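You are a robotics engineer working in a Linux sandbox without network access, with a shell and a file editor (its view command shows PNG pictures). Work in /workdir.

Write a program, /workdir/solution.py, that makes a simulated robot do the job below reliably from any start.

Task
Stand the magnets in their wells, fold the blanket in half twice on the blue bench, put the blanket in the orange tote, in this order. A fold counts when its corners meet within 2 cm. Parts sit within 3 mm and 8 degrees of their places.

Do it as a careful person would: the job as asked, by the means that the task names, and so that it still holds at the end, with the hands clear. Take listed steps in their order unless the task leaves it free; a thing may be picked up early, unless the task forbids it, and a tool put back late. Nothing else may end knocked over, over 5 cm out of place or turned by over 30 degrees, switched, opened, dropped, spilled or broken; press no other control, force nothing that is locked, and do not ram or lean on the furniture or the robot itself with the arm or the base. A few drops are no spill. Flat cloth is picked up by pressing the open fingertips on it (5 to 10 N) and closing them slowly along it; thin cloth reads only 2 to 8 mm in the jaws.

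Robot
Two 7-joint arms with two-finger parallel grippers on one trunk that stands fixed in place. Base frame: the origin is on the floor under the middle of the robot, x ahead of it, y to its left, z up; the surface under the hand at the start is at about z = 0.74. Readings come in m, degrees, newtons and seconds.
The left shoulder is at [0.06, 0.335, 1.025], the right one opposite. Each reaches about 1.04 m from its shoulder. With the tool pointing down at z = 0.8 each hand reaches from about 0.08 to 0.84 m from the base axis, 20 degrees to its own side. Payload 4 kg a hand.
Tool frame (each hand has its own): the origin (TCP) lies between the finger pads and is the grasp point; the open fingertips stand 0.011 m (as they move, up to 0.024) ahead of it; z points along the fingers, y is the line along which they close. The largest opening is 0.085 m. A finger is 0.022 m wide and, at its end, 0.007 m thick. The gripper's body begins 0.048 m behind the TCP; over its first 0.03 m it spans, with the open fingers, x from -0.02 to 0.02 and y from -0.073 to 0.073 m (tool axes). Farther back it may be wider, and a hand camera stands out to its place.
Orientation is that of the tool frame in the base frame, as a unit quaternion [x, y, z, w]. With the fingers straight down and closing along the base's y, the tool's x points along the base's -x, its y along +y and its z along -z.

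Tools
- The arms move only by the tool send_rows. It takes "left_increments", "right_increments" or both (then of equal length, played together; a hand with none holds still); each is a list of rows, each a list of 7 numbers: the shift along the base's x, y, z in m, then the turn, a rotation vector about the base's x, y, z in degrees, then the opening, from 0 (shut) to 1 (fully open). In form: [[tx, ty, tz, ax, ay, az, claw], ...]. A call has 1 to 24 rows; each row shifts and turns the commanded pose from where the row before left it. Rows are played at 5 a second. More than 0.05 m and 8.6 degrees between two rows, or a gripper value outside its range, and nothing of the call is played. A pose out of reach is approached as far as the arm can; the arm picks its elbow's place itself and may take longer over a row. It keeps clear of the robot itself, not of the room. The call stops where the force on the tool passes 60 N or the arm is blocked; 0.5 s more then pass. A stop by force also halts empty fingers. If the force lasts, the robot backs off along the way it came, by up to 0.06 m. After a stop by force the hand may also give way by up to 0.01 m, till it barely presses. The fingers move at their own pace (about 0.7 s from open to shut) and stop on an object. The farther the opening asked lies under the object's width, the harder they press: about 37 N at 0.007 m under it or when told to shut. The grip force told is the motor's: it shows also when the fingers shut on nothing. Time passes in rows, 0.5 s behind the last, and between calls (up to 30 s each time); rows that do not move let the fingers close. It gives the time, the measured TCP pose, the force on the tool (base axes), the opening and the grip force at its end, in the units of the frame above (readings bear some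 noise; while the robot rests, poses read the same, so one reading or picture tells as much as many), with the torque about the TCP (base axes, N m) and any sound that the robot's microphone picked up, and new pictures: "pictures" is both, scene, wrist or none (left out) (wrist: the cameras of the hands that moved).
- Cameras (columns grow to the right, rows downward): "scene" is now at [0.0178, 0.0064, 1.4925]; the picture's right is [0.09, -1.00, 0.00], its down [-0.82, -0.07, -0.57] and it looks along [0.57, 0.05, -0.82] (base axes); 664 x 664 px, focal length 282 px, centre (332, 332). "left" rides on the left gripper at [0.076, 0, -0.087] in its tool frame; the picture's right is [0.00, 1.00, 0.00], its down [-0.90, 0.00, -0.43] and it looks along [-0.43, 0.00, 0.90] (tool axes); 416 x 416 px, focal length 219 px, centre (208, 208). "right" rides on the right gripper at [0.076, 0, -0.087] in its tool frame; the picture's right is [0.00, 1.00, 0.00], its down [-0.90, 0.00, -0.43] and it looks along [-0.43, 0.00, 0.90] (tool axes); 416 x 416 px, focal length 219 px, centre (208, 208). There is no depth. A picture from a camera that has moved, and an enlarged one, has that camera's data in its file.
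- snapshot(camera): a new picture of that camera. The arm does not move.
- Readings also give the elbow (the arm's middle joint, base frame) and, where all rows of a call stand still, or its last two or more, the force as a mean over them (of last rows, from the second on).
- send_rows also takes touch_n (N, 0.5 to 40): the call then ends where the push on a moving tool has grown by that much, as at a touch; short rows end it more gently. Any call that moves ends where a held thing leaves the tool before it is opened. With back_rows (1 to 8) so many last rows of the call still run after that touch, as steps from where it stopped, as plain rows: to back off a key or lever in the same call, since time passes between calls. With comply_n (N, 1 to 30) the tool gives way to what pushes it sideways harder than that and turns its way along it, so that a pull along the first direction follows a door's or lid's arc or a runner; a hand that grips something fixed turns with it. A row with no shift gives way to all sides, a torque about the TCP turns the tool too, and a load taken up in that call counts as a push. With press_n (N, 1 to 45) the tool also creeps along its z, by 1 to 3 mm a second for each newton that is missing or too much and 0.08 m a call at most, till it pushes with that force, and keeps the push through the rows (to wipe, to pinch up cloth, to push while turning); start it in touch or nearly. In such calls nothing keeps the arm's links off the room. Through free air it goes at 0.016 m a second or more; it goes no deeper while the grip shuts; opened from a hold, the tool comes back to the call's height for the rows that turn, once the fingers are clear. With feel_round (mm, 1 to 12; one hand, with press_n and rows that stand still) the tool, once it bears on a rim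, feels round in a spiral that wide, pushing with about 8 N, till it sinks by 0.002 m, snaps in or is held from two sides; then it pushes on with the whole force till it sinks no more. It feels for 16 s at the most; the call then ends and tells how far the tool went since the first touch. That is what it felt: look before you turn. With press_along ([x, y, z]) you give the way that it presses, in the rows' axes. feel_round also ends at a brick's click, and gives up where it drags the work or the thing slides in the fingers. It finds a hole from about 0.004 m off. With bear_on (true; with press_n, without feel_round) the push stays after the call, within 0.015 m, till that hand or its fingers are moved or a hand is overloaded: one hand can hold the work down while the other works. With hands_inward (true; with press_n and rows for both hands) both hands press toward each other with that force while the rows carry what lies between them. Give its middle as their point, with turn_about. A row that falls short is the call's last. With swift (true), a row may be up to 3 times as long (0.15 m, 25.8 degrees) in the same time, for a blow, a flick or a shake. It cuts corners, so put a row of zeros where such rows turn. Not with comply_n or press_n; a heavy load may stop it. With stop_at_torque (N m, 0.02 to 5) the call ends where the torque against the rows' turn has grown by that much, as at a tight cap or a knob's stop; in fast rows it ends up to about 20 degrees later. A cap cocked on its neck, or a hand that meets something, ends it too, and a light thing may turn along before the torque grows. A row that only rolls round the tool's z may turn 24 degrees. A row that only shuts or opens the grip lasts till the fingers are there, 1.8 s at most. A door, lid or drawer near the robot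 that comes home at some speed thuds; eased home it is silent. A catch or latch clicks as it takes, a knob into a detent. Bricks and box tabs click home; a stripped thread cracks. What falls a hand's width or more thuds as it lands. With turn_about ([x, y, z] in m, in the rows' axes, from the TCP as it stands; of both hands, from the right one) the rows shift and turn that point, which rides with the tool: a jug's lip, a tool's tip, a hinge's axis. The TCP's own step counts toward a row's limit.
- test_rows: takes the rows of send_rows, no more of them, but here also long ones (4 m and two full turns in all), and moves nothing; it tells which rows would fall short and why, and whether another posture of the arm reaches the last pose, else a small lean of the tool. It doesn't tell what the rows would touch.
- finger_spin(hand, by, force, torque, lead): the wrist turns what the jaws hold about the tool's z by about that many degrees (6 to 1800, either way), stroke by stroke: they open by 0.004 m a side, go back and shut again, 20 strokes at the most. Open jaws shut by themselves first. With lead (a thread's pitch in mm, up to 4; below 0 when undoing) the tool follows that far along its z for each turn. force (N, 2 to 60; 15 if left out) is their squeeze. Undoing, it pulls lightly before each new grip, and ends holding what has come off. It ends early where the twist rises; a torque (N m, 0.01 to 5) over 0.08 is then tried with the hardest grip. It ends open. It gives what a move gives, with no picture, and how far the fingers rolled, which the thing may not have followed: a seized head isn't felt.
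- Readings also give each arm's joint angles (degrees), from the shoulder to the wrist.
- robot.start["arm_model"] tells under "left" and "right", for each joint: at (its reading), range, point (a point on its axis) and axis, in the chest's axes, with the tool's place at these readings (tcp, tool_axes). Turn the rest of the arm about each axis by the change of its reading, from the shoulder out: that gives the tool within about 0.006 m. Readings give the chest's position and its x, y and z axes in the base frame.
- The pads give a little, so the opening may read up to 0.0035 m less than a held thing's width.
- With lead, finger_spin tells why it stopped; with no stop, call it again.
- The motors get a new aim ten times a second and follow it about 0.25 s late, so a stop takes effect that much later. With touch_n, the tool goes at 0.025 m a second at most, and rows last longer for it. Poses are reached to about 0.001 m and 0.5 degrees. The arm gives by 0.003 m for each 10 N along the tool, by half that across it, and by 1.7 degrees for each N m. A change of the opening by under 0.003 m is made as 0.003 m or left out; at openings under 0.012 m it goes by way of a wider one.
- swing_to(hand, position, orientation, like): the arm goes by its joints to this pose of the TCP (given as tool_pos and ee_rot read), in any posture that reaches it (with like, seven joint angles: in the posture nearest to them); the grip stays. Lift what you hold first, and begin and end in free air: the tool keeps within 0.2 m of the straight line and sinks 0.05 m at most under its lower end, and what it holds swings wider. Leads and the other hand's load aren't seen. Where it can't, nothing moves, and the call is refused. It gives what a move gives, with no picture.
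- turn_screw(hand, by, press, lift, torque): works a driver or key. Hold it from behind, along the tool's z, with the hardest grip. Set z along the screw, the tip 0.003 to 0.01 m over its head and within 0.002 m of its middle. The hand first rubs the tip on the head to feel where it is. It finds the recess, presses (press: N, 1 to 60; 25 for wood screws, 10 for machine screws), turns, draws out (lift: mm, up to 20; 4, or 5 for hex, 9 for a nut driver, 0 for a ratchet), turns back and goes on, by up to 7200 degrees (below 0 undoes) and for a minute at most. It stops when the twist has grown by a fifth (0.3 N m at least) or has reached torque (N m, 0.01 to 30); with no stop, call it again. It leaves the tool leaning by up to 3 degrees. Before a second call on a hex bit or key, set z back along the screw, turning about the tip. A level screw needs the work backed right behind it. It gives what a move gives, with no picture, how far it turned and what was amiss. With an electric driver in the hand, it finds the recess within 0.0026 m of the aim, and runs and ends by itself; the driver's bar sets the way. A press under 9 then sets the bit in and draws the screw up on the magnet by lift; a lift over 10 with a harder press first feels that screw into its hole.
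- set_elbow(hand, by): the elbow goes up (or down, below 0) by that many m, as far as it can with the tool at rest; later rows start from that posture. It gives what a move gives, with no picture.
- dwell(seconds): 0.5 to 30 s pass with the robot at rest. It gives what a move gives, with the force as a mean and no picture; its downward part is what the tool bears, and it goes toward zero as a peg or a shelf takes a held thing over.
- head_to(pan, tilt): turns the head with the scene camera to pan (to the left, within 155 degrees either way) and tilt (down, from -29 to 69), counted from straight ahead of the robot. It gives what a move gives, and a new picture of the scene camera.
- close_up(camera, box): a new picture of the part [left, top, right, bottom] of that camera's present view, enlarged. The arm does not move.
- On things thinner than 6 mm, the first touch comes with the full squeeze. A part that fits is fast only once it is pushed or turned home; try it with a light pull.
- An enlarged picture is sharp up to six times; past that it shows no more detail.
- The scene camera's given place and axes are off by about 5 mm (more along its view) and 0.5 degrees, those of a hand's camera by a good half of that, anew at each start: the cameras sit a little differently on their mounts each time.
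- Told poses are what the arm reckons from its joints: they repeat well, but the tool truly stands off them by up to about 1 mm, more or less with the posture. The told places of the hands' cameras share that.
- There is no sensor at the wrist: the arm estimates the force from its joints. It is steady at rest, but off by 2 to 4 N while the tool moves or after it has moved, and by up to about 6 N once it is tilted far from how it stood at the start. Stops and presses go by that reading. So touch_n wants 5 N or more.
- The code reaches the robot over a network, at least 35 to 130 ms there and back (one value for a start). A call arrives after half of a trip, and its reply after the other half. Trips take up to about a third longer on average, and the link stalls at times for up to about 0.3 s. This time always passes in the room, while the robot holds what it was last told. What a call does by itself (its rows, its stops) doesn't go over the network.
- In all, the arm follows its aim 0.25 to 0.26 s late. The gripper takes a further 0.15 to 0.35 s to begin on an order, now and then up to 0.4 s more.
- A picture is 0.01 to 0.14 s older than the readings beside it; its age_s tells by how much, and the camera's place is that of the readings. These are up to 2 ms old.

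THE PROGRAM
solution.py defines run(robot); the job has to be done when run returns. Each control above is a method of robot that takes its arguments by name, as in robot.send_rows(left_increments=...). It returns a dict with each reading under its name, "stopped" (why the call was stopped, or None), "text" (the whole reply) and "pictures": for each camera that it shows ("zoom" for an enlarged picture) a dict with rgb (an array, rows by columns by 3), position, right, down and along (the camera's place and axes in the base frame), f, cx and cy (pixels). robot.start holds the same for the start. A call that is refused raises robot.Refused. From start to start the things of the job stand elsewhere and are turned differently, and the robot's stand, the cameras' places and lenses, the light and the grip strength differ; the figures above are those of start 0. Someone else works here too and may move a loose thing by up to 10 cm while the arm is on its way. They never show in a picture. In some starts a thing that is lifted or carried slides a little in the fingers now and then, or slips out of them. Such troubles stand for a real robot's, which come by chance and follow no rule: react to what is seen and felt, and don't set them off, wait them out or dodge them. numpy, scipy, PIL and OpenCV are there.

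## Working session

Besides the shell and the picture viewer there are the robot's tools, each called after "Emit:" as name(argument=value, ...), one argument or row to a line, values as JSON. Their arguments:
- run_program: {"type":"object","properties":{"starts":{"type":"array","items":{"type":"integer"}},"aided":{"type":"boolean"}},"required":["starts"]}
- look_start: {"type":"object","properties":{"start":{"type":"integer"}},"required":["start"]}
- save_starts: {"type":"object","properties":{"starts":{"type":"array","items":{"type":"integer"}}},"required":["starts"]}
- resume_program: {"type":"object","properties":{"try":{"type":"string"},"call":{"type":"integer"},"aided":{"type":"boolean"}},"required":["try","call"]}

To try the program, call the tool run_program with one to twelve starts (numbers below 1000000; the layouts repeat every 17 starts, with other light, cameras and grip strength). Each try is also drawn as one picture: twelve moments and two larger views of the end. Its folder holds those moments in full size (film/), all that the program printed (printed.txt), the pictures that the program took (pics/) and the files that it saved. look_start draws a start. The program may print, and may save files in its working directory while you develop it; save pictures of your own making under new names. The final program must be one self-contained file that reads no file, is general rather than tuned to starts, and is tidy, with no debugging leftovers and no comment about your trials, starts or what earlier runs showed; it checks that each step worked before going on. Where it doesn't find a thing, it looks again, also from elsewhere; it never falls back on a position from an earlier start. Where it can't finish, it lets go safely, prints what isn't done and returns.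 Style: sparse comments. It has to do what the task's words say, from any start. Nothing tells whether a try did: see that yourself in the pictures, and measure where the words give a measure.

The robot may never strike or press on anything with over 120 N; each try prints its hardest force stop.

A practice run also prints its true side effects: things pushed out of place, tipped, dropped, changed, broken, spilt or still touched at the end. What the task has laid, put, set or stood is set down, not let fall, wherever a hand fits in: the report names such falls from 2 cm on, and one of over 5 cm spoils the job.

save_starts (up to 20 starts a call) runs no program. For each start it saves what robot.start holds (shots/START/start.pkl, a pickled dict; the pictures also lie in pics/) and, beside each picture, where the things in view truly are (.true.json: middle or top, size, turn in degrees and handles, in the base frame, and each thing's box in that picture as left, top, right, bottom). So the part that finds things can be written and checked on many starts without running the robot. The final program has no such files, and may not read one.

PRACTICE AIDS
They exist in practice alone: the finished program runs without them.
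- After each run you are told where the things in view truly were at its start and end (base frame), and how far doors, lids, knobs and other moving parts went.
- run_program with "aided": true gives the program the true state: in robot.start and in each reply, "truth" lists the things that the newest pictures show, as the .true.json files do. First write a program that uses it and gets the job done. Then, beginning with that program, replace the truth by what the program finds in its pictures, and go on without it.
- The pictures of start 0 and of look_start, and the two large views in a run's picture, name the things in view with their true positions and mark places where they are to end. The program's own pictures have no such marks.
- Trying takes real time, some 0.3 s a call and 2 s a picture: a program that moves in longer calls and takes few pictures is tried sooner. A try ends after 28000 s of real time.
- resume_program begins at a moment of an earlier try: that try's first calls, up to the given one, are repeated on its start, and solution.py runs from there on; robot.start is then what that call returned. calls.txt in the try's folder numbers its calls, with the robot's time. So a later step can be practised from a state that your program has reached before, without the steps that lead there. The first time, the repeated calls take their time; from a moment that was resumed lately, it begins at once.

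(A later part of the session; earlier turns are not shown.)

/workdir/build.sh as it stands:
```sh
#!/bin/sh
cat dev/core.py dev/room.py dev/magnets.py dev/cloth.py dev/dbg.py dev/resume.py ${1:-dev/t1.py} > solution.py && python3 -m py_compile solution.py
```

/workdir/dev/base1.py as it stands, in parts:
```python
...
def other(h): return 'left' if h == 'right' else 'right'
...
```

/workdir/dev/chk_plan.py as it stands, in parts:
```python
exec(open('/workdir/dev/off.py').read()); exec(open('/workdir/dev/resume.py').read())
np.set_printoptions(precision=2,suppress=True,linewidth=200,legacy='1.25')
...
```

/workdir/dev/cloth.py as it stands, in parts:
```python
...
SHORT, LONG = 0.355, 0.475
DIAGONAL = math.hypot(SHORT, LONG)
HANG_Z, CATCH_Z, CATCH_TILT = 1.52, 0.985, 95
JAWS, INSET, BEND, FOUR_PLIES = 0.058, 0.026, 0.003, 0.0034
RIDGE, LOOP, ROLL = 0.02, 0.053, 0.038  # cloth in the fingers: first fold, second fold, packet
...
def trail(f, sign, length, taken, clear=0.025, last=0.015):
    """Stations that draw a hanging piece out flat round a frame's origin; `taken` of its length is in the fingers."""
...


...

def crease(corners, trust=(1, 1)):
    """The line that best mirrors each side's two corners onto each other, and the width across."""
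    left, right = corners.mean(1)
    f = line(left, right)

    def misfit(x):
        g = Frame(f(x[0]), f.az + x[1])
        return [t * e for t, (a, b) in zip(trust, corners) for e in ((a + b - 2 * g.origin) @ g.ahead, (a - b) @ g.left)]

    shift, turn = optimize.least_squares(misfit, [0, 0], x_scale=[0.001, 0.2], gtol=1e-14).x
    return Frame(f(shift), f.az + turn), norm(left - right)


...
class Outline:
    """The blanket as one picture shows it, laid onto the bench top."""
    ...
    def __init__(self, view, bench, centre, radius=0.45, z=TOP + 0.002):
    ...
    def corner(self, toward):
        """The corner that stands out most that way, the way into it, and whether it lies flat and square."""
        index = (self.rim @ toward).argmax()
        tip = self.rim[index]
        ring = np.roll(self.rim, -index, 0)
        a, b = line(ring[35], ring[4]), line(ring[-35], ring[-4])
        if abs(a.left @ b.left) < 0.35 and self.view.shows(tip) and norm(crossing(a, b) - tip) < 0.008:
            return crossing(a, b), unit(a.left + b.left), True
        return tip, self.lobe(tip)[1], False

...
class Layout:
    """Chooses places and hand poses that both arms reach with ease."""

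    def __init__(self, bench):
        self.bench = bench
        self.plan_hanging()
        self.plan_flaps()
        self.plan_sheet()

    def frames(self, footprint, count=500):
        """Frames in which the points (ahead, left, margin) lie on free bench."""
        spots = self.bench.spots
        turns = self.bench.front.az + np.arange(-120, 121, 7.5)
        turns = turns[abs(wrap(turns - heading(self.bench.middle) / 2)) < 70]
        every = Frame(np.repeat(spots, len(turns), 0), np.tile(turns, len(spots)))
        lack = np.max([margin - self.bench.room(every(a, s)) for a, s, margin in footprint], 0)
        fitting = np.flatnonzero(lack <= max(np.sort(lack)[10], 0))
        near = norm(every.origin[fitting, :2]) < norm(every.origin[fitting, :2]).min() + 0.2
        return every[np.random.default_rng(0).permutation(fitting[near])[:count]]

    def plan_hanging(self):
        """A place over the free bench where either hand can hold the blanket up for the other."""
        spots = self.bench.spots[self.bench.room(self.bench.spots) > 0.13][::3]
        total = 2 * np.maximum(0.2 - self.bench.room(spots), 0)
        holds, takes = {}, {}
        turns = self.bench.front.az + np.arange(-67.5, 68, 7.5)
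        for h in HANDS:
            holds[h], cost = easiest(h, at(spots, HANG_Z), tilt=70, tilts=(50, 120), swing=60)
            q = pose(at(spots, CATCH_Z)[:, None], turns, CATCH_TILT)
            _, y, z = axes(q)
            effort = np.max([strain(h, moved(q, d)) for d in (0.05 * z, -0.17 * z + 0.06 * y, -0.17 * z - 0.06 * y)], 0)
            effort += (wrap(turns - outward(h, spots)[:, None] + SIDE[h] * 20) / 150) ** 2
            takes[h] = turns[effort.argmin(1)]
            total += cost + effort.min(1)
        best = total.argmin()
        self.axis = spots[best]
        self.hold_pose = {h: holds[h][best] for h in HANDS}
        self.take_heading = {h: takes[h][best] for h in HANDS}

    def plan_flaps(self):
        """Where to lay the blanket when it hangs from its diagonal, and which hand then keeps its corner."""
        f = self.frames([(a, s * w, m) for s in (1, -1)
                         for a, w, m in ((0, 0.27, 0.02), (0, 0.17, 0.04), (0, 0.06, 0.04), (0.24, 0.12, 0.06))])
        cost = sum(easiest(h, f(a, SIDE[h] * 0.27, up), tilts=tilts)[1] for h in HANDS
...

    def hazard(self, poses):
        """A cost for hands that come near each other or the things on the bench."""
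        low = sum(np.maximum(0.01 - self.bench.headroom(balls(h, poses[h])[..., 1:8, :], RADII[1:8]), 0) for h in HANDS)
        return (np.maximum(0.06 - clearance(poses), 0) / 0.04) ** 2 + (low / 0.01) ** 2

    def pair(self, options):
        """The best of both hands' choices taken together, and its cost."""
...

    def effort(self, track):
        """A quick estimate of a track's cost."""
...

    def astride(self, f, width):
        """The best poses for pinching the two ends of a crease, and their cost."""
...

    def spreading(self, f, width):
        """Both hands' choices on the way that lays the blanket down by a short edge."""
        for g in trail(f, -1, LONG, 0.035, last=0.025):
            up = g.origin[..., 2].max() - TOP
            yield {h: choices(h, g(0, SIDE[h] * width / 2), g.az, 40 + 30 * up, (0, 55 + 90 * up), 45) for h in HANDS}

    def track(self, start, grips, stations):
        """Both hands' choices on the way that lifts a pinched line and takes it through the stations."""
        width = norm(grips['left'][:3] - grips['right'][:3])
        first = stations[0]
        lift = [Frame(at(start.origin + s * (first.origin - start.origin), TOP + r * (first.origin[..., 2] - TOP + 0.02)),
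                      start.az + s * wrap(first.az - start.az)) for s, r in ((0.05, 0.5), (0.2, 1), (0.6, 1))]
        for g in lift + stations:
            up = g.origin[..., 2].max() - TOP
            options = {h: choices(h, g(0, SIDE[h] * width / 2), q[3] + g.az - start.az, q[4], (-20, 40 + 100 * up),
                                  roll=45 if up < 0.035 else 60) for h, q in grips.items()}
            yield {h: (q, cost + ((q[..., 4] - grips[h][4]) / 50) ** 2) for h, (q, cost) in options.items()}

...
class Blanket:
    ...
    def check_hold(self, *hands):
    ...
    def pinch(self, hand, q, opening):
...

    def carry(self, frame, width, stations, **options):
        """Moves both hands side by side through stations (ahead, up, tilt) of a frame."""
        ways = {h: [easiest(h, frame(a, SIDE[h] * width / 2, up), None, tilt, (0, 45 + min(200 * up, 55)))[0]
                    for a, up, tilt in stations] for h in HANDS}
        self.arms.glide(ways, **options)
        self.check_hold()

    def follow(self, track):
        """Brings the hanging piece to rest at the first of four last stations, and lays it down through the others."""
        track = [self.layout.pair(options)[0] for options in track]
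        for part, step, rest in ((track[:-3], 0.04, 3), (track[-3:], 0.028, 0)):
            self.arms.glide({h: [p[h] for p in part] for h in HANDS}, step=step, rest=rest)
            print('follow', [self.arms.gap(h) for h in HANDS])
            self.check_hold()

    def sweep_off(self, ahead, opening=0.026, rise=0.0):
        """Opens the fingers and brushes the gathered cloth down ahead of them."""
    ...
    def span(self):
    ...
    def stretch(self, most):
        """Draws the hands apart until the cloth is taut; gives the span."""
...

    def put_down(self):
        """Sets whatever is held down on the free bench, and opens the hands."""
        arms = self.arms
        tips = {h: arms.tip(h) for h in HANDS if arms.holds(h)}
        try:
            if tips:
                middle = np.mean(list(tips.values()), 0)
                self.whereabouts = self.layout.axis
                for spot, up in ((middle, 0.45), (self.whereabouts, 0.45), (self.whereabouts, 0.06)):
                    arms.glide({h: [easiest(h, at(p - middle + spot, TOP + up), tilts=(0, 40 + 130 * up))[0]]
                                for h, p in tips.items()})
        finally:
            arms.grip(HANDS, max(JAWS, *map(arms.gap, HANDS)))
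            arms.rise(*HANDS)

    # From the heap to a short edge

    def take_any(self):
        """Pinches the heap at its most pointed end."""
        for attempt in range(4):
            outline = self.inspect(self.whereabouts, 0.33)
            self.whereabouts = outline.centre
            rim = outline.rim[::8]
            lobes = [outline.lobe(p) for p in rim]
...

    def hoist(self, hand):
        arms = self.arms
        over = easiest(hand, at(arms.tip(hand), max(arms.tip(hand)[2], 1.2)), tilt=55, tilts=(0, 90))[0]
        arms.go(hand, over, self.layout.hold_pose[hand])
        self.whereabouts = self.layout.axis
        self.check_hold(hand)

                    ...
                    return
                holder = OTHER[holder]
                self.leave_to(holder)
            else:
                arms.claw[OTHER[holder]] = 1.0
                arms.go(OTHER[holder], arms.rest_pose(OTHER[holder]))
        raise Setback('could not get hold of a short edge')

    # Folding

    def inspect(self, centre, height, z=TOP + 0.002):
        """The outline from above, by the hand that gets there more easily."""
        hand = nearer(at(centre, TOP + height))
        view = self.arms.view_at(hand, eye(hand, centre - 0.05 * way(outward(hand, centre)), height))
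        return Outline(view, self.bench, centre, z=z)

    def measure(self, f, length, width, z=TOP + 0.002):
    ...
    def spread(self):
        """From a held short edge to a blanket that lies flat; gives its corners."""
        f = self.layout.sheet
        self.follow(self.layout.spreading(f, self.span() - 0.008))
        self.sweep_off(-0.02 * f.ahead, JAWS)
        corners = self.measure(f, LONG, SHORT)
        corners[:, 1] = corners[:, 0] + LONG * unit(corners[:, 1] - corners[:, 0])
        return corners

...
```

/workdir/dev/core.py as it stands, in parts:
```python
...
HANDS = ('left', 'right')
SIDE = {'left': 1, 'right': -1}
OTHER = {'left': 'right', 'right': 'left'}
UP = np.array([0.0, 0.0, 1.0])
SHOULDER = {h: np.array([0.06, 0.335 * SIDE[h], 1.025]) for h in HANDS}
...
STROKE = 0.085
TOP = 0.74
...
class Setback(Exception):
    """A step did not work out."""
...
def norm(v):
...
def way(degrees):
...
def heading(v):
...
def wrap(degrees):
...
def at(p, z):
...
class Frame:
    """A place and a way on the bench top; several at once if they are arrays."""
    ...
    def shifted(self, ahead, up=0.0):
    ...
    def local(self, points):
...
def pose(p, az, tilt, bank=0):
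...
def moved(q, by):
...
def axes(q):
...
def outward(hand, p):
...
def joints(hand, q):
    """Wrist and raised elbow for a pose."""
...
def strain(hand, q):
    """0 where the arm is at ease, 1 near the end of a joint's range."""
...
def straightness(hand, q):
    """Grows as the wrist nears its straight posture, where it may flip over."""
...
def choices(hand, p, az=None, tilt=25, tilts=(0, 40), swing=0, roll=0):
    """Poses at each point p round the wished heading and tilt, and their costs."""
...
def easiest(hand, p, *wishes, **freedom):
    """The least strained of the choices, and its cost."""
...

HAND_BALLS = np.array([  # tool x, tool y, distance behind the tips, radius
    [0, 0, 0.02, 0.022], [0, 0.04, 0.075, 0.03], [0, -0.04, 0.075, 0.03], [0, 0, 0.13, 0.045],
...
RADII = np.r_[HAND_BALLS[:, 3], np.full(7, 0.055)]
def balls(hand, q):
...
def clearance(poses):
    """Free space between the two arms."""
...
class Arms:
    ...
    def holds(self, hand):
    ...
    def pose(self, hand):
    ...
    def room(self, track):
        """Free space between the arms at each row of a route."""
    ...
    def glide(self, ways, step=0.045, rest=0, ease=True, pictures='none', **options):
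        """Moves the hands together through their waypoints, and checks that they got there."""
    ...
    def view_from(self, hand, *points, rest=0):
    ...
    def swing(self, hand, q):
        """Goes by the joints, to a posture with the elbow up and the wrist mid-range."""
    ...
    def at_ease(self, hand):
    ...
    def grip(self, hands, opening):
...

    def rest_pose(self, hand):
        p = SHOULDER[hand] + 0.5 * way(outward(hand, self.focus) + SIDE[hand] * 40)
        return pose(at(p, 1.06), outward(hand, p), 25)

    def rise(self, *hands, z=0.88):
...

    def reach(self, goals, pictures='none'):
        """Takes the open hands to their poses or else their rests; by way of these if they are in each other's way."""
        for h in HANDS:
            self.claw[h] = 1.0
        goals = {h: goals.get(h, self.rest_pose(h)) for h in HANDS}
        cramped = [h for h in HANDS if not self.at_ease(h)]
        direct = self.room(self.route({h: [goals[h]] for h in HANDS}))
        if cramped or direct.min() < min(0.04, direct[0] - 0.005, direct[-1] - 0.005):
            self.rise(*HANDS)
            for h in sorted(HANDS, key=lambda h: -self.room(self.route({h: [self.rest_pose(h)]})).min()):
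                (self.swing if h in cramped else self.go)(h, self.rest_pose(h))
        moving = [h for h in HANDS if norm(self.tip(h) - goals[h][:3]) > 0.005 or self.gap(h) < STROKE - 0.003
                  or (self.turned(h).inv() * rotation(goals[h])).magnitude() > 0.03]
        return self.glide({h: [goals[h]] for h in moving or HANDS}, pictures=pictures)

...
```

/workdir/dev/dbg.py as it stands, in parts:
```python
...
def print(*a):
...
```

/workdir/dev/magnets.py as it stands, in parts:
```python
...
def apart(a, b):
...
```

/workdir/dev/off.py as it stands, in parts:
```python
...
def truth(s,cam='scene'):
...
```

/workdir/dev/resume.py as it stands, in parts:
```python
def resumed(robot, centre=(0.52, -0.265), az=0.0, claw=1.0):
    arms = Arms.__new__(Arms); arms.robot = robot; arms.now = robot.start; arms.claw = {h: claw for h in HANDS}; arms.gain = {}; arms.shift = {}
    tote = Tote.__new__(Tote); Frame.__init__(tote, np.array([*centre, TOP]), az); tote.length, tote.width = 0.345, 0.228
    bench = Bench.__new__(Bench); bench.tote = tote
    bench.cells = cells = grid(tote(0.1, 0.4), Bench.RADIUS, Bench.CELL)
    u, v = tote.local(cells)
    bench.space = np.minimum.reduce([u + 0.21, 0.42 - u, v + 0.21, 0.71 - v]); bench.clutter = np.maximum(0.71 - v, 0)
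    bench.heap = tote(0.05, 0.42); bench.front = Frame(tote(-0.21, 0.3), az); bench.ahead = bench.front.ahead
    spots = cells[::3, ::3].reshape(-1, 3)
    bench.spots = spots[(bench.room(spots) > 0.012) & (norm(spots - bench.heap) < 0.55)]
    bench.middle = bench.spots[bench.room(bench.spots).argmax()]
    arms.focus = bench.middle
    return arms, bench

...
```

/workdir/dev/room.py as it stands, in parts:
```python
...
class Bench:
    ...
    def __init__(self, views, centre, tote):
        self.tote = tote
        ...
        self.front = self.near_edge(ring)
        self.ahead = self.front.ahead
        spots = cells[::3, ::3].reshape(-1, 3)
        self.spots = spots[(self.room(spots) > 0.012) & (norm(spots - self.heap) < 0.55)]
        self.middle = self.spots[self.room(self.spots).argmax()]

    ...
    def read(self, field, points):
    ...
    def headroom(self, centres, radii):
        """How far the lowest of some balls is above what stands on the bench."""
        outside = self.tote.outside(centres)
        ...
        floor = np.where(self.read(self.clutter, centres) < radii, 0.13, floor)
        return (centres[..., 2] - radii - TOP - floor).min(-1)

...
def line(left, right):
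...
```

```bash
cd /workdir && python3 - <<'E'
import re
c=open('dev/core.py').read()
c=c.replace('''    def rest_pose(self, hand):
        p = SHOULDER[hand] + 0.5 * way(outward(hand, self.focus) + SIDE[hand] * 40)
        return pose(at(p, 1.06), outward(hand, p), 25)
''','''    def rest_pose(self, hand):
        return resting(hand, self.focus)
''')
c=c.replace('''    def reach(self, goals''','''    def withdraw(self, hand):
        """One hand opens and goes to its rest."""
        if self.claw[hand] < 1:
            self.grip([hand], STROKE)
        self.rise(hand, z=0.92)
        if not self.at_ease(hand):
            self.swing(hand, self.rest_pose(hand))
        elif norm(self.tip(hand) - self.rest_pose(hand)[:3]) > 0.01:
            self.go(hand, self.rest_pose(hand))

    def reach(self, goals''')
c=c.replace('''HAND_BALLS = np''','''def resting(hand, focus):
    """A pose out of the way of work at a point."""
    p = SHOULDER[hand] + 0.5 * way(outward(hand, focus) + SIDE[hand] * 40)
    return pose(at(p, 1.06), outward(hand, p), 25)


def sightings(hand, point, distance=0.38):
    """Poses from which the hand's camera sees a point, and their costs."""
    turns, leans, rolls = (a.ravel() for a in np.meshgrid(np.arange(-45, 46, 15), np.arange(5, 56, 10), (-20, 0, 20)))
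    q = pose(point, outward(hand, point) + turns, leans, rolls)
    x, _, z = axes(q)
    q = moved(q, (0.111 - 0.9 * distance) * z + (0.43 * distance - 0.116) * x)
    return q, strain(hand, q) + straightness(hand, q) + (turns / 150) ** 2 + ((leans - 25) / 60) ** 2 + (rolls / 60) ** 2


HAND_BALLS = np''')
open('dev/core.py','w').write(c)

r=open('dev/room.py').read()
r=r.replace('''        self.ahead = self.front.ahead
''','''        self.ahead = self.front.ahead
        self.depth = self.front.local(cells[hull])[0].max()
''')
r=r.replace('''        """How far the lowest of some balls is above what stands on the bench."""''','''        """How far some balls keep from what stands on the bench and from the wall behind it."""''')
r=r.replace('''        return (centres[..., 2] - radii - TOP - floor).min(-1)''','''        wall = self.depth - 0.05 - self.front.local(centres)[0]
        return (np.minimum(centres[..., 2] - TOP - floor, wall) - radii).min(-1)''')
open('dev/room.py','w').write(r)

s=open('dev/resume.py').read()
s=s.replace("bench.ahead = bench.front.ahead","bench.ahead = bench.front.ahead; bench.depth = 0.63")
open('dev/resume.py','w').write(s)

s=open('dev/cloth.py').read()
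def cut(s,a,b,new):
    i=s.index(a); j=s.index(b,i); return s[:i]+new+s[j:]
s=s.replace("HANG_Z, CATCH_Z, CATCH_TILT = 1.52, 0.985, 95\n","")
s=s.replace('''def crease(corners''','''def haul_flaps(edge):
    """The same for the two free corners that hang from the diagonal."""
    return [edge.shifted(a, up) for a, up in ((0.15, 0.34), (-0.07, 0.33), (-0.07, 0.11), (0.05, 0.1), (0.29, 0.09))]


def crease(corners''')
s=cut(s,"    def __init__(self, bench):\n        self.bench = bench\n        self.plan_hanging","    def hazard",'''    def __init__(self, bench):
        self.bench = bench
        self.tails = {h: self.plan_tail(h) for h in HANDS}
        self.flaps = self.plan_flaps()
        self.sheet = self.plan_sheet()

    def frames(self, footprint, turns, count=400):
        """Frames in which the points (ahead, left, margin) lie on free bench."""
        spots = self.bench.spots
        every = Frame(np.repeat(spots, len(turns), 0), np.tile(turns, len(spots)))
        lack = np.max([margin - self.bench.room(every(a, s)) for a, s, margin in footprint], 0)
        fitting = np.flatnonzero(lack <= max(np.sort(lack)[10], 0))
        near = norm(every.origin[fitting, :2]) < norm(every.origin[fitting, :2]).min() + 0.2
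        return every[np.random.default_rng(0).permutation(fitting[near])[:count]]

    def plan_tail(self, holder):
        """Where one hand trails the lowest end over the bench for the other, and its poses on that way."""
        taker = OTHER[holder]
        turns = self.bench.front.az + SIDE[holder] * np.arange(30, 151, 15)
        f = self.frames([(-0.08, 0, 0.06), (0.1, 0, 0.11), (0.3, 0, 0.08)], turns)
        track = [easiest(holder, f(a, 0, up), tilt=45, tilts=(0, 90)) for a, up in ((-0.12, 0.62), (0.13, 0.43), (0.38, 0.27))]
        cost = sum(c + self.hazard({holder: q, taker: resting(taker, self.bench.middle)}) for q, c in track)
        for a in (0, 0.17):
            q, c = choices(taker, f(a), f.az, 10, (-20, 40))
            cost += (c + self.hazard({taker: q, holder: track[-1][0][:, None]})).min(-1)
        return f[cost.argmin()], [q[cost.argmin()] for q, _ in track]

    def plan_flaps(self):
        """Where at the bench's edge the blanket is drawn up when it hangs from its diagonal."""
        edge = self.bench.edge(0.23)
        middle = np.maximum(0.28 - self.bench.room(edge(0.29)), 0)
        return edge[(self.effort(self.abreast(haul_flaps(edge), DIAGONAL - 0.07)) + 20 * middle).argmin()]

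    def plan_sheet(self):
        """Where to draw the blanket out flat, toward the robot."""
        turns = self.bench.front.az + np.arange(-60, 61, 7.5)
        f = self.frames([(a * LONG / 2, s * SHORT / 2, 0.02) for s in (1, 0, -1) for a in (1.2, 0.3, -0.3, -1)], turns)
        cost = self.effort(self.spreading(f, SHORT - 0.07)) + 2 * self.astride(f, SHORT)[1]
        return f[(cost + abs(f.az - self.bench.front.az) / 200).argmin()]

''')
s=cut(s,"    def spreading(self","    def track(self",'''    def abreast(self, stations, width):
        """Both hands' choices at each station, side by side and turned a little toward each other."""
        for g in stations:
            up = g.origin[..., 2].max() - TOP
            yield {h: choices(h, g(0, SIDE[h] * width / 2), g.az - SIDE[h] * 30, 15 + 80 * up, (-30, 55 + 90 * up), 45)
                   for h in HANDS}

    def spreading(self, f, width):
        return self.abreast(trail(f, -1, LONG, 0.03, last=0.02), width)

''')
s=cut(s,"    def carry(self","    def follow",'''    def beside(self, hand, q, cost):
        """The best of a hand's choices, with the other hand where it is."""
        cost = cost + self.layout.hazard({hand: q, OTHER[hand]: self.arms.pose(OTHER[hand])})
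        return q.reshape(-1, 6)[cost.argmin()]

    def carry(self, station, width):
        """Lifts both hands a little and brings them side by side."""
        goals = self.layout.pair(next(self.layout.abreast([station], width)))[0]
        self.arms.glide({h: [moved(self.arms.pose(h), 0.08 * UP), goals[h]] for h in HANDS})
        self.check_hold()

''')
s=s.replace('''"""Brings the hanging piece to rest at the first of four last stations, and lays it down through the others."""''','''"""Lets the hanging piece come to rest, and lays it down through the last three stations."""''')
s=cut(s,"    def put_down(self","    # From the heap",'''    def put_down(self):
        """Sets whatever is held down on the free bench, and opens the hands."""
        arms = self.arms
        holders = [h for h in HANDS if arms.holds(h)]
        try:
            if holders:
                self.whereabouts = self.layout.flaps(0.25)
            if len(holders) == 2:
                for up in (0.45, 0.06):
                    self.carry(self.layout.flaps.shifted(0.25, up), min(self.span(), 0.3))
            elif holders:
                hand, = holders
                arms.withdraw(OTHER[hand])
                arms.go(hand, *(easiest(hand, at(spot, TOP + up), tilts=(-20, 40 + 100 * up))[0]
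                                for spot, up in ((arms.tip(hand), 0.55), (self.whereabouts, 0.55), (self.whereabouts, 0.06))))
        except Setback:
            pass
        arms.grip(HANDS, max(JAWS, *map(arms.gap, HANDS)))
        arms.rise(*HANDS)

''')
s=cut(s,"    def hoist(self","    # Folding",'''    def peek(self, hand, point):
        """The outline round a point, as the free hand sees it."""
        self.arms.claw[hand] = 1.0
        self.arms.rise(hand, z=TOP + 0.1)
        return Outline(self.arms.view_from(hand, self.beside(hand, *sightings(hand, point))), self.bench, point, 0.3)

    def pinch_end(self, hand, point, headings, opening):
        options = choices(hand, np.tile(point, (len(headings), 1)), np.array(headings), 10, (-20, 40), 15)
        return self.pinch(hand, self.beside(hand, *options), opening)

    def take_tail(self, holder):
        """Lets the blanket hang, trails its lowest end over the bench, and pinches that with the other hand."""
        arms, taker = self.arms, OTHER[holder]
        f, track = self.layout.tails[holder]
        arms.withdraw(taker)
        arms.go(holder, easiest(holder, at(arms.tip(holder), track[0][2]), tilt=45, tilts=(0, 90))[0], track[0], rest=3)
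        self.whereabouts = f(0.1)
        self.check_hold(holder)
        arms.go(holder, *track[1:], step=0.035)
        for attempt in range(3):
            self.check_hold(holder)
            tip, inward, square = self.peek(taker, f(0.08)).corner(-f.ahead)
            print('tail', f.local(tip), heading(inward) - f.az, square)
            if self.pinch_end(taker, tip + (0.025 + 0.01 * attempt) * inward, heading(inward) + [0, 180], 0.046 + 0.01 * attempt):
                return
        raise Setback('could not pinch the trailing end')

    def hold_diagonal(self, holder):
        """Hand over hand, by the lowest end, until two opposite corners are held; gives the hand that took first."""
        for _ in range(4):
            self.take_tail(holder)
            self.carry(self.layout.flaps.shifted(0.22, 0.22), min(self.span(), 0.42))
            if self.stretch(DIAGONAL) > DIAGONAL - 0.095:
                return holder
            holder = OTHER[holder]
        raise Setback('found no two opposite corners')

    def take_flap(self, keeper):
        """Lays the two free corners on the bench, and changes one hand over to the one next to the keeper."""
        arms, f, picker = self.arms, self.layout.flaps, OTHER[keeper]
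        self.follow(self.layout.abreast(haul_flaps(f), self.span() - 0.02))
        self.whereabouts = f(0.2)
        arms.grip([picker], STROKE)
        for _ in range(2):
            outline = self.peek(picker, f(0.1, SIDE[keeper] * 0.04))
            corners = [outline.corner(way(f.az + 180 - SIDE[keeper] * turn)) for turn in (20, 35, 5, 50)]
            print('flap', [(np.round(f.local(tip), 3), square, round(apart(tip, arms.tip(keeper)), 3)) for tip, _, square in corners])
            corners = [(tip, inward) for tip, inward, square in corners
                       if square and 0.6 * SHORT < apart(tip, arms.tip(keeper)) < SHORT - 0.01]
            if not corners:
                break
            tip, inward = corners[0]
            if self.pinch_end(picker, tip + 0.025 * inward, [heading(inward)], 0.046):
                return True
        return False

    def hold_short_edge(self, holder):
        """Works toward two corners of a short edge that were both pinched as flat flaps, so that no pleat is held."""
        neat = None
        for _ in range(6):
            first = self.hold_diagonal(holder)
            keeper = first if first == neat else OTHER[first]
            if not self.take_flap(keeper):
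                holder, neat = keeper, None
                continue
            if first == neat:
                self.carry(self.layout.sheet.shifted(0, 0.5), min(self.span(), SHORT - 0.11))
                if SHORT - 0.11 < self.stretch(SHORT) < SHORT - 0.02:
                    return
            holder = neat = OTHER[keeper]
        raise Setback('could not get hold of a short edge')

''')
s=s.replace("self.sweep_off(-0.02 * f.ahead, JAWS)","self.sweep_off(-0.03 * f.ahead, 0.04)")
s=s.replace("a, b = line(ring[35], ring[4]), line(ring[-35], ring[-4])","a, b = line(ring[30], ring[4]), line(ring[-30], ring[-4])")
open('dev/cloth.py','w').write(s)
E
cat > dev/chk_plan2.py <<'E'
exec(open('/workdir/dev/off.py').read()); exec(open('/workdir/dev/resume.py').read())
np.set_printoptions(precision=2,suppress=True,linewidth=200,legacy='1.25')
class R: start={}
def show(name,tr):
    print('  ',name,'clr',np.array([clearance(p) for p in tr]),'head',np.array([min(bench.headroom(balls(h,p[h])[1:8],RADII[1:8]) for h in HANDS) for p in tr]))
    for h in HANDS: print('      ',h[0],' '.join('%.2f(%d,%d,%d)'%(norm(joints(h,p[h])[0]-SHOULDER[h]),wrap(p[h][3]-outward(h,joints(h,p[h])[0])),p[h][4],p[h][5])+'!'*int(strain(h,p[h])>1) for p in tr))
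for s in map(int,sys.argv[1:] or [2,3,4,15,1,7,9]):
    T={t['name']:t for t in truth(s)}['tote']
    _,bench=resumed(R,T['centre'][:2],wrap(T['yaw']+90.0)); t=time.time(); tote=bench.tote
    L=Layout(bench); uv=lambda f: (np.array(tote.local(f.origin)), float(wrap(f.az-tote.az)))
    print('=====',s,'flaps',uv(L.flaps),'sheet',uv(L.sheet),'%.1fs'%(time.time()-t))
    go=lambda tr:[L.pair(o)[0] for o in tr]
    def beside(h,q,c,o): return {h:q.reshape(-1,6)[(c+L.hazard({h:q,OTHER[h]:o})).argmin()],OTHER[h]:o}
    for h in HANDS:
        f,tr=L.tails[h]; k=OTHER[h]
        show('tail %s %s'%(h,uv(f)),[{h:q,k:resting(k,bench.middle)} for q in tr]+[beside(k,*sightings(k,f(0.08)),tr[-1])]+[beside(k,*choices(k,np.tile(f(a),(2,1)),f.az+np.array([0,180]),10,(-20,40),15),tr[-1]) for a in (0,0.17)])
    f=L.flaps; tr=go(L.abreast([f.shifted(0.22,0.22)]+haul_flaps(f),0.53)); ex=[]
    for k in HANDS:
        p=OTHER[k]; ex+=[beside(p,*sightings(p,f(0.1,SIDE[k]*0.04)),tr[-1][k]), beside(p,*choices(p,f(0.1,SIDE[k]*0.08),f.az,10,(-20,40),15),tr[-1][k])]
    show('flaps',tr+ex)
    show('spread',go(L.spreading(L.sheet,0.28)))
E
python3 dev/chk_plan2.py
```

```text
===== 2 flaps (array([-0.21,  0.37]), 0.0) sheet (array([0.07, 0.33]), -7.5) 0.4s
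   tail left (array([-0.08,  0.22]), 30.0) clr [0.3  0.39 0.51 0.13 0.19 0.18] head [0.36 0.34 0.13 0.13 0.04 0.03]
       l 0.61(0,45,0) 0.53(0,45,0) 0.61(0,45,0) 0.61(0,45,0) 0.61(0,45,0) 0.61(0,45,0)
       r 0.49(0,25,0) 0.49(0,25,0) 0.49(0,25,0) 0.62(0,25,0) 0.63(-17,10,0) 0.64(-16,40,0)
   tail right (array([-0.08,  0.37]), -30.0) clr [0.13 0.36 0.48 0.21 0.24 0.1 ] head [0.23 0.23 0.13 0.13 0.04 0.04]
       l 0.49(0,25,0) 0.49(0,25,0) 0.49(0,25,0) 0.43(0,25,0) 0.43(-29,10,0) 0.59(-21,10,0)
       r 0.63(0,75,0) 0.62(0,60,0) 0.66(0,60,0) 0.66(0,60,0) 0.66(0,60,0) 0.66(0,60,0)
   flaps clr [0.44 0.43 0.28 0.31 0.36 0.42 0.17 0.08 0.23 0.12] head [0.12 0.24 0.23 0.02 0.01 0.09 0.13 0.03 0.09 0.04]
       l 0.56(-69,35,0) 0.56(-77,40,0) 0.47(-100,35,0) 0.37(-92,25,0) 0.44(-74,20,0) 0.63(-39,15,0) 0.63(-39,15,0) 0.63(-39,15,0) 0.36(0,25,0) 0.44(14,5,0)
       r 0.53(-4,35,0) 0.52(-10,40,0) 0.41(-40,40,0) 0.39(-30,20,0) 0.46(-16,20,0) 0.61(0,25,0) 0.57(0,35,0) 0.71(-54,40,0)! 0.61(0,25,0) 0.61(0,25,0)
   spread clr [0.18 0.2  0.18 0.17] head [0.01 0.13 0.09 0.06]
       l 0.68(-13,80,0) 0.63(-38,60,0) 0.40(-61,20,0) 0.41(-58,15,0)
       r 0.70(-2,90,0) 0.64(-10,65,0) 0.54(-32,20,0) 0.56(-31,15,0)
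===== 3 flaps (array([-0.21,  0.37]), 0.0) sheet (array([0.07, 0.33]), -7.5) 0.4s
   tail left (array([-0.08,  0.24]), 30.0) clr [0.26 0.35 0.5  0.15 0.22 0.15] head [0.32 0.32 0.13 0.13 0.04 0.03]
       l 0.63(0,45,0) 0.54(0,45,0) 0.62(0,45,0) 0.62(0,45,0) 0.62(0,45,0) 0.62(0,45,0)
       r 0.49(0,25,0) 0.49(0,25,0) 0.49(0,25,0) 0.57(0,25,0) 0.57(-11,10,0) 0.63(-10,30,0)
   tail right (array([-0.08,  0.37]), -30.0) clr [0.17 0.38 0.51 0.19 0.24 0.1 ] head [0.23 0.23 0.13 0.13 0.04 0.04]
       l 0.49(0,25,0) 0.49(0,25,0) 0.49(0,25,0) 0.45(0,25,0) 0.44(-16,10,0) 0.61(-12,10,0)
       r 0.63(0,65,0) 0.62(0,50,0) 0.63(0,55,0) 0.63(0,55,0) 0.63(0,55,0) 0.63(0,55,0)
   flaps clr [0.44 0.45 0.35 0.37 0.43 0.42 0.19 0.13 0.24 0.13] head [0.12 0.24 0.23 0.06 0.01 0.09 0.13 0.03 0.09 0.04]
       l 0.51(-59,35,0) 0.50(-67,40,0) 0.40(-98,40,0) 0.35(-106,20,0) 0.38(-62,20,0) 0.61(-47,15,0) 0.61(-47,15,0) 0.61(-47,15,0) 0.38(0,25,0) 0.45(28,10,0)
       r 0.49(6,35,0) 0.47(1,40,0) 0.36(-30,40,0) 0.35(-37,15,0) 0.39(-5,20,0) 0.60(8,20,0) 0.59(0,25,0) 0.65(-48,30,0) 0.60(8,20,0) 0.60(8,20,0)
   spread clr [0.18 0.2  0.17 0.17] head [0.01 0.13 0.09 0.06]
       l 0.67(-4,80,0) 0.64(-27,55,0) 0.40(-43,15,0) 0.41(-41,10,0)
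       r 0.69(5,80,0) 0.62(-1,60,0) 0.47(-24,20,0) 0.49(-24,15,0)
===== 4 flaps (array([-0.21,  0.37]), 0.0) sheet (array([0.08, 0.36]), 7.5) 0.3s
   tail left (array([-0.12,  0.3 ]), 75.0) clr [0.08 0.32 0.46 0.22 0.23 0.11] head [0.22 0.22 0.16 0.16 0.04 0.04]
       l 0.64(0,70,0) 0.63(0,50,0) 0.64(0,50,0) 0.64(0,50,0) 0.64(0,50,0) 0.64(0,50,0)
       r 0.49(0,25,0) 0.49(0,25,0) 0.49(0,25,0) 0.36(0,25,0) 0.37(30,5,0) 0.49(22,10,0)
   tail right (array([-0.1,  0.5]), -60.0) clr [0.29 0.45 0.56 0.25 0.33 0.2 ] head [0.23 0.23 0.23 0.25 0.03 0.03]
       l 0.49(0,25,0) 0.49(0,25,0) 0.49(0,25,0) 0.56(0,35,0) 0.64(-57,35,0) 0.70(-45,40,0)
       r 0.63(0,55,0) 0.47(0,45,0) 0.37(0,40,0) 0.37(0,40,0) 0.37(0,40,0) 0.37(0,40,0)
   flaps clr [0.41 0.43 0.44 0.39 0.39 0.41 0.18 0.08 0.23 0.15] head [0.22 0.22 0.23 0.02 0.01 0.09 0.1  0.04 0.09 0.04]
       l 0.65(-12,50,0) 0.63(-36,55,0) 0.56(-61,40,0) 0.52(-54,25,0) 0.63(-30,20,0) 0.69(-11,55,0) 0.69(-11,55,0) 0.69(-11,55,0) 0.63(0,25,0) 0.64(0,25,0)
       r 0.37(27,25,0) 0.37(33,35,0) 0.36(-35,20,0) 0.33(-3,-30,0) 0.36(7,-15,0) 0.39(25,20,0) 0.38(0,25,0) 0.49(-62,10,0) 0.39(25,20,0) 0.39(25,20,0)
   spread clr [0.12 0.18 0.16 0.16] head [0.   0.09 0.09 0.06]
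       l 0.91(7,95,0)! 0.77(8,90,0)! 0.63(-24,20,0) 0.62(-24,20,0)
       r 0.61(-38,75,0) 0.58(28,45,0) 0.35(7,0,0) 0.37(6,-5,0)
===== 15 flaps (array([-0.21,  0.37]), 0.0) sheet (array([0.06, 0.33]), 0.0) 0.4s
   tail left (array([-0.08,  0.25]), 30.0) clr [0.21 0.31 0.48 0.17 0.24 0.13] head [0.32 0.32 0.12 0.12 0.04 0.04]
       l 0.63(0,50,0) 0.57(0,45,0) 0.63(0,45,0) 0.63(0,45,0) 0.63(0,45,0) 0.63(0,45,0)
       r 0.49(0,25,0) 0.49(0,25,0) 0.49(0,25,0) 0.52(0,25,0) 0.52(-4,10,0) 0.63(-3,20,0)
   tail right (array([-0.08,  0.37]), -30.0) clr [0.22 0.4  0.53 0.18 0.24 0.11] head [0.23 0.23 0.13 0.13 0.04 0.04]
       l 0.49(0,25,0) 0.49(0,25,0) 0.49(0,25,0) 0.48(0,25,0) 0.48(-4,10,0) 0.62(-3,15,0)
       r 0.63(0,55,0) 0.60(0,45,0) 0.62(0,50,0) 0.62(0,50,0) 0.62(0,50,0) 0.62(0,50,0)
   flaps clr [0.44 0.45 0.38 0.39 0.42 0.42 0.22 0.14 0.24 0.13] head [0.12 0.24 0.23 0.15 0.11 0.09 0.13 0.04 0.09 0.04]
       l 0.47(-47,35,0) 0.46(-54,40,0) 0.36(-78,35,0) 0.35(-20,-5,0) 0.36(-43,15,0) 0.58(-37,15,0) 0.58(-37,15,0) 0.58(-37,15,0) 0.41(0,25,0) 0.50(38,10,0)
       r 0.46(18,35,0) 0.45(17,40,0) 0.35(-37,35,0) 0.37(-2,0,0) 0.38(7,15,0) 0.57(17,20,0) 0.52(0,25,0) 0.64(-55,15,0) 0.57(17,20,0) 0.57(17,20,0)
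   spread clr [0.18 0.21 0.17 0.16] head [0.04 0.15 0.09 0.06]
       l 0.67(-10,75,0) 0.62(-30,55,0) 0.39(-13,10,0) 0.38(-13,10,0)
       r 0.67(0,80,0) 0.63(17,55,0) 0.41(-1,15,0) 0.43(-1,10,0)
===== 1 flaps (array([-0.21,  0.37]), 0.0) sheet (array([0.07, 0.33]), 0.0) 0.3s
   tail left (array([-0.06,  0.27]), 30.0) clr [0.2  0.29 0.43 0.17 0.24 0.1 ] head [0.28 0.28 0.11 0.11 0.04 0.04]
       l 0.62(0,45,0) 0.51(0,45,0) 0.55(0,45,0) 0.55(0,45,0) 0.55(0,45,0) 0.55(0,45,0)
       r 0.49(0,25,0) 0.49(0,25,0) 0.49(0,25,0) 0.47(0,25,0) 0.46(-11,10,0) 0.63(-8,10,0)
   tail right (array([-0.  ,  0.31]), -30.0) clr [0.25 0.43 0.55 0.18 0.24 0.12] head [0.23 0.23 0.05 0.05 0.04 0.04]
       l 0.49(0,25,0) 0.49(0,25,0) 0.49(0,25,0) 0.49(0,25,0) 0.48(2,10,0) 0.62(2,15,0)
       r 0.63(0,50,0) 0.56(0,45,0) 0.61(0,45,0) 0.61(0,45,0) 0.61(0,45,0) 0.61(0,45,0)
   flaps clr [0.44 0.45 0.28 0.36 0.38 0.42 0.23 0.13 0.25 0.13] head [0.12 0.24 0.24 0.15 0.11 0.09 0.13 0.04 0.09 0.04]
       l 0.39(-53,35,0) 0.40(-63,40,0) 0.37(-91,25,0) 0.34(-14,-25,0) 0.36(-33,-5,0) 0.49(-39,15,0) 0.49(-39,15,0) 0.49(-39,15,0) 0.36(-26,25,0) 0.43(46,10,0)
       r 0.41(14,30,0) 0.38(12,40,0) 0.36(-66,30,0) 0.34(-11,-10,0) 0.35(0,5,0) 0.47(15,20,0) 0.47(0,25,0) 0.60(-60,10,0) 0.47(15,20,0) 0.47(15,20,0)
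   spread clr [0.18 0.2  0.15 0.14] head [0.02 0.13 0.09 0.06]
       l 0.64(-9,65,0) 0.60(-27,45,0) 0.37(-7,0,0) 0.36(-7,0,0)
       r 0.64(-3,70,0) 0.62(14,45,0) 0.37(-8,10,0) 0.39(-8,5,0)
===== 7 flaps (array([-0.21,  0.37]), 0.0) sheet (array([0.06, 0.48]), 0.0) 0.4s
   tail left (array([-0.06,  0.46]), 30.0) clr [0.25 0.4  0.53 0.18 0.24 0.11] head [0.3  0.3  0.11 0.11 0.04 0.04]
       l 0.63(0,45,0) 0.51(0,45,0) 0.55(0,45,0) 0.55(0,45,0) 0.55(0,45,0) 0.55(0,45,0)
       r 0.49(0,25,0) 0.49(0,25,0) 0.49(0,25,0) 0.47(0,25,0) 0.46(-11,10,0) 0.63(-8,10,0)
   tail right (array([-0.08,  0.49]), -30.0) clr [0.2  0.32 0.45 0.18 0.24 0.11] head [0.23 0.23 0.12 0.12 0.04 0.04]
       l 0.49(0,25,0) 0.49(0,25,0) 0.49(0,25,0) 0.45(0,25,0) 0.44(10,10,0) 0.60(7,10,0)
       r 0.63(0,45,0) 0.51(0,45,0) 0.54(0,45,0) 0.54(0,45,0) 0.54(0,45,0) 0.54(0,45,0)
   flaps clr [0.44 0.45 0.29 0.34 0.38 0.42 0.24 0.13 0.24 0.13] head [0.12 0.24 0.23 0.13 0.14 0.09 0.13 0.04 0.09 0.04]
       l 0.40(-15,30,0) 0.38(-14,40,0) 0.36(66,30,0) 0.36(9,-15,0) 0.35(-1,5,0) 0.50(-15,15,0) 0.50(-15,15,0) 0.50(-15,15,0) 0.46(0,25,0) 0.59(60,10,0)
       r 0.39(51,35,0) 0.40(61,40,0) 0.36(88,25,0) 0.34(12,-25,0) 0.36(31,-5,0) 0.46(40,20,0) 0.35(0,25,0) 0.44(-47,10,0) 0.46(40,20,0) 0.46(40,20,0)
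   spread clr [0.18 0.2  0.15 0.14] head [0.03 0.14 0.09 0.06]
       l 0.63(-3,65,0) 0.59(-21,45,0) 0.35(0,5,0) 0.37(0,0,0)
       r 0.64(1,65,0) 0.59(19,45,0) 0.36(-2,5,0) 0.35(-3,5,0)
===== 9 flaps (array([-0.21,  0.37]), 0.0) sheet (array([0.07, 0.49]), 0.0) 0.3s
   tail left (array([0.01, 0.46]), 30.0) clr [0.22 0.37 0.51 0.18 0.24 0.11] head [0.25 0.24 0.03 0.03 0.03 0.03]
       l 0.62(0,50,0) 0.54(0,45,0) 0.58(0,45,0) 0.58(0,45,0) 0.58(0,45,0) 0.58(0,45,0)
       r 0.49(0,25,0) 0.49(0,25,0) 0.49(0,25,0) 0.46(0,25,0) 0.45(-4,10,0) 0.62(-3,10,0)
   tail right (array([-0.02,  0.54]), -30.0) clr [0.18 0.28 0.41 0.18 0.24 0.11] head [0.23 0.23 0.06 0.06 0.04 0.04]
       l 0.49(0,25,0) 0.49(0,25,0) 0.49(0,25,0) 0.46(0,25,0) 0.45(10,10,0) 0.61(7,10,0)
       r 0.63(0,45,0) 0.51(0,45,0) 0.55(0,45,0) 0.55(0,45,0) 0.55(0,45,0) 0.55(0,45,0)
   flaps clr [0.44 0.44 0.19 0.34 0.39 0.42 0.19 0.12 0.2  0.12] head [0.12 0.24 0.23 0.11 0.14 0.09 0.13 0.04 0.09 0.04]
       l 0.38(-4,30,0) 0.37(3,40,0) 0.36(93,35,0) 0.34(11,-10,0) 0.36(10,0,0) 0.47(-7,15,0) 0.47(-7,15,0) 0.47(-7,15,0) 0.47(0,25,0) 0.61(66,10,0)
       r 0.37(63,35,0) 0.40(77,40,0) 0.37(94,20,0) 0.33(7,-30,0) 0.34(26,-10,0) 0.43(48,20,0) 0.39(0,15,0) 0.39(-44,5,0) 0.43(48,20,0) 0.43(48,20,0)
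   spread clr [0.18 0.2  0.13 0.12] head [0.01 0.13 0.09 0.06]
       l 0.64(0,60,0) 0.57(-17,45,0) 0.37(7,0,0) 0.36(8,0,0)
       r 0.63(4,60,0) 0.56(23,45,0) 0.34(0,0,0) 0.36(-1,-5,0)
```

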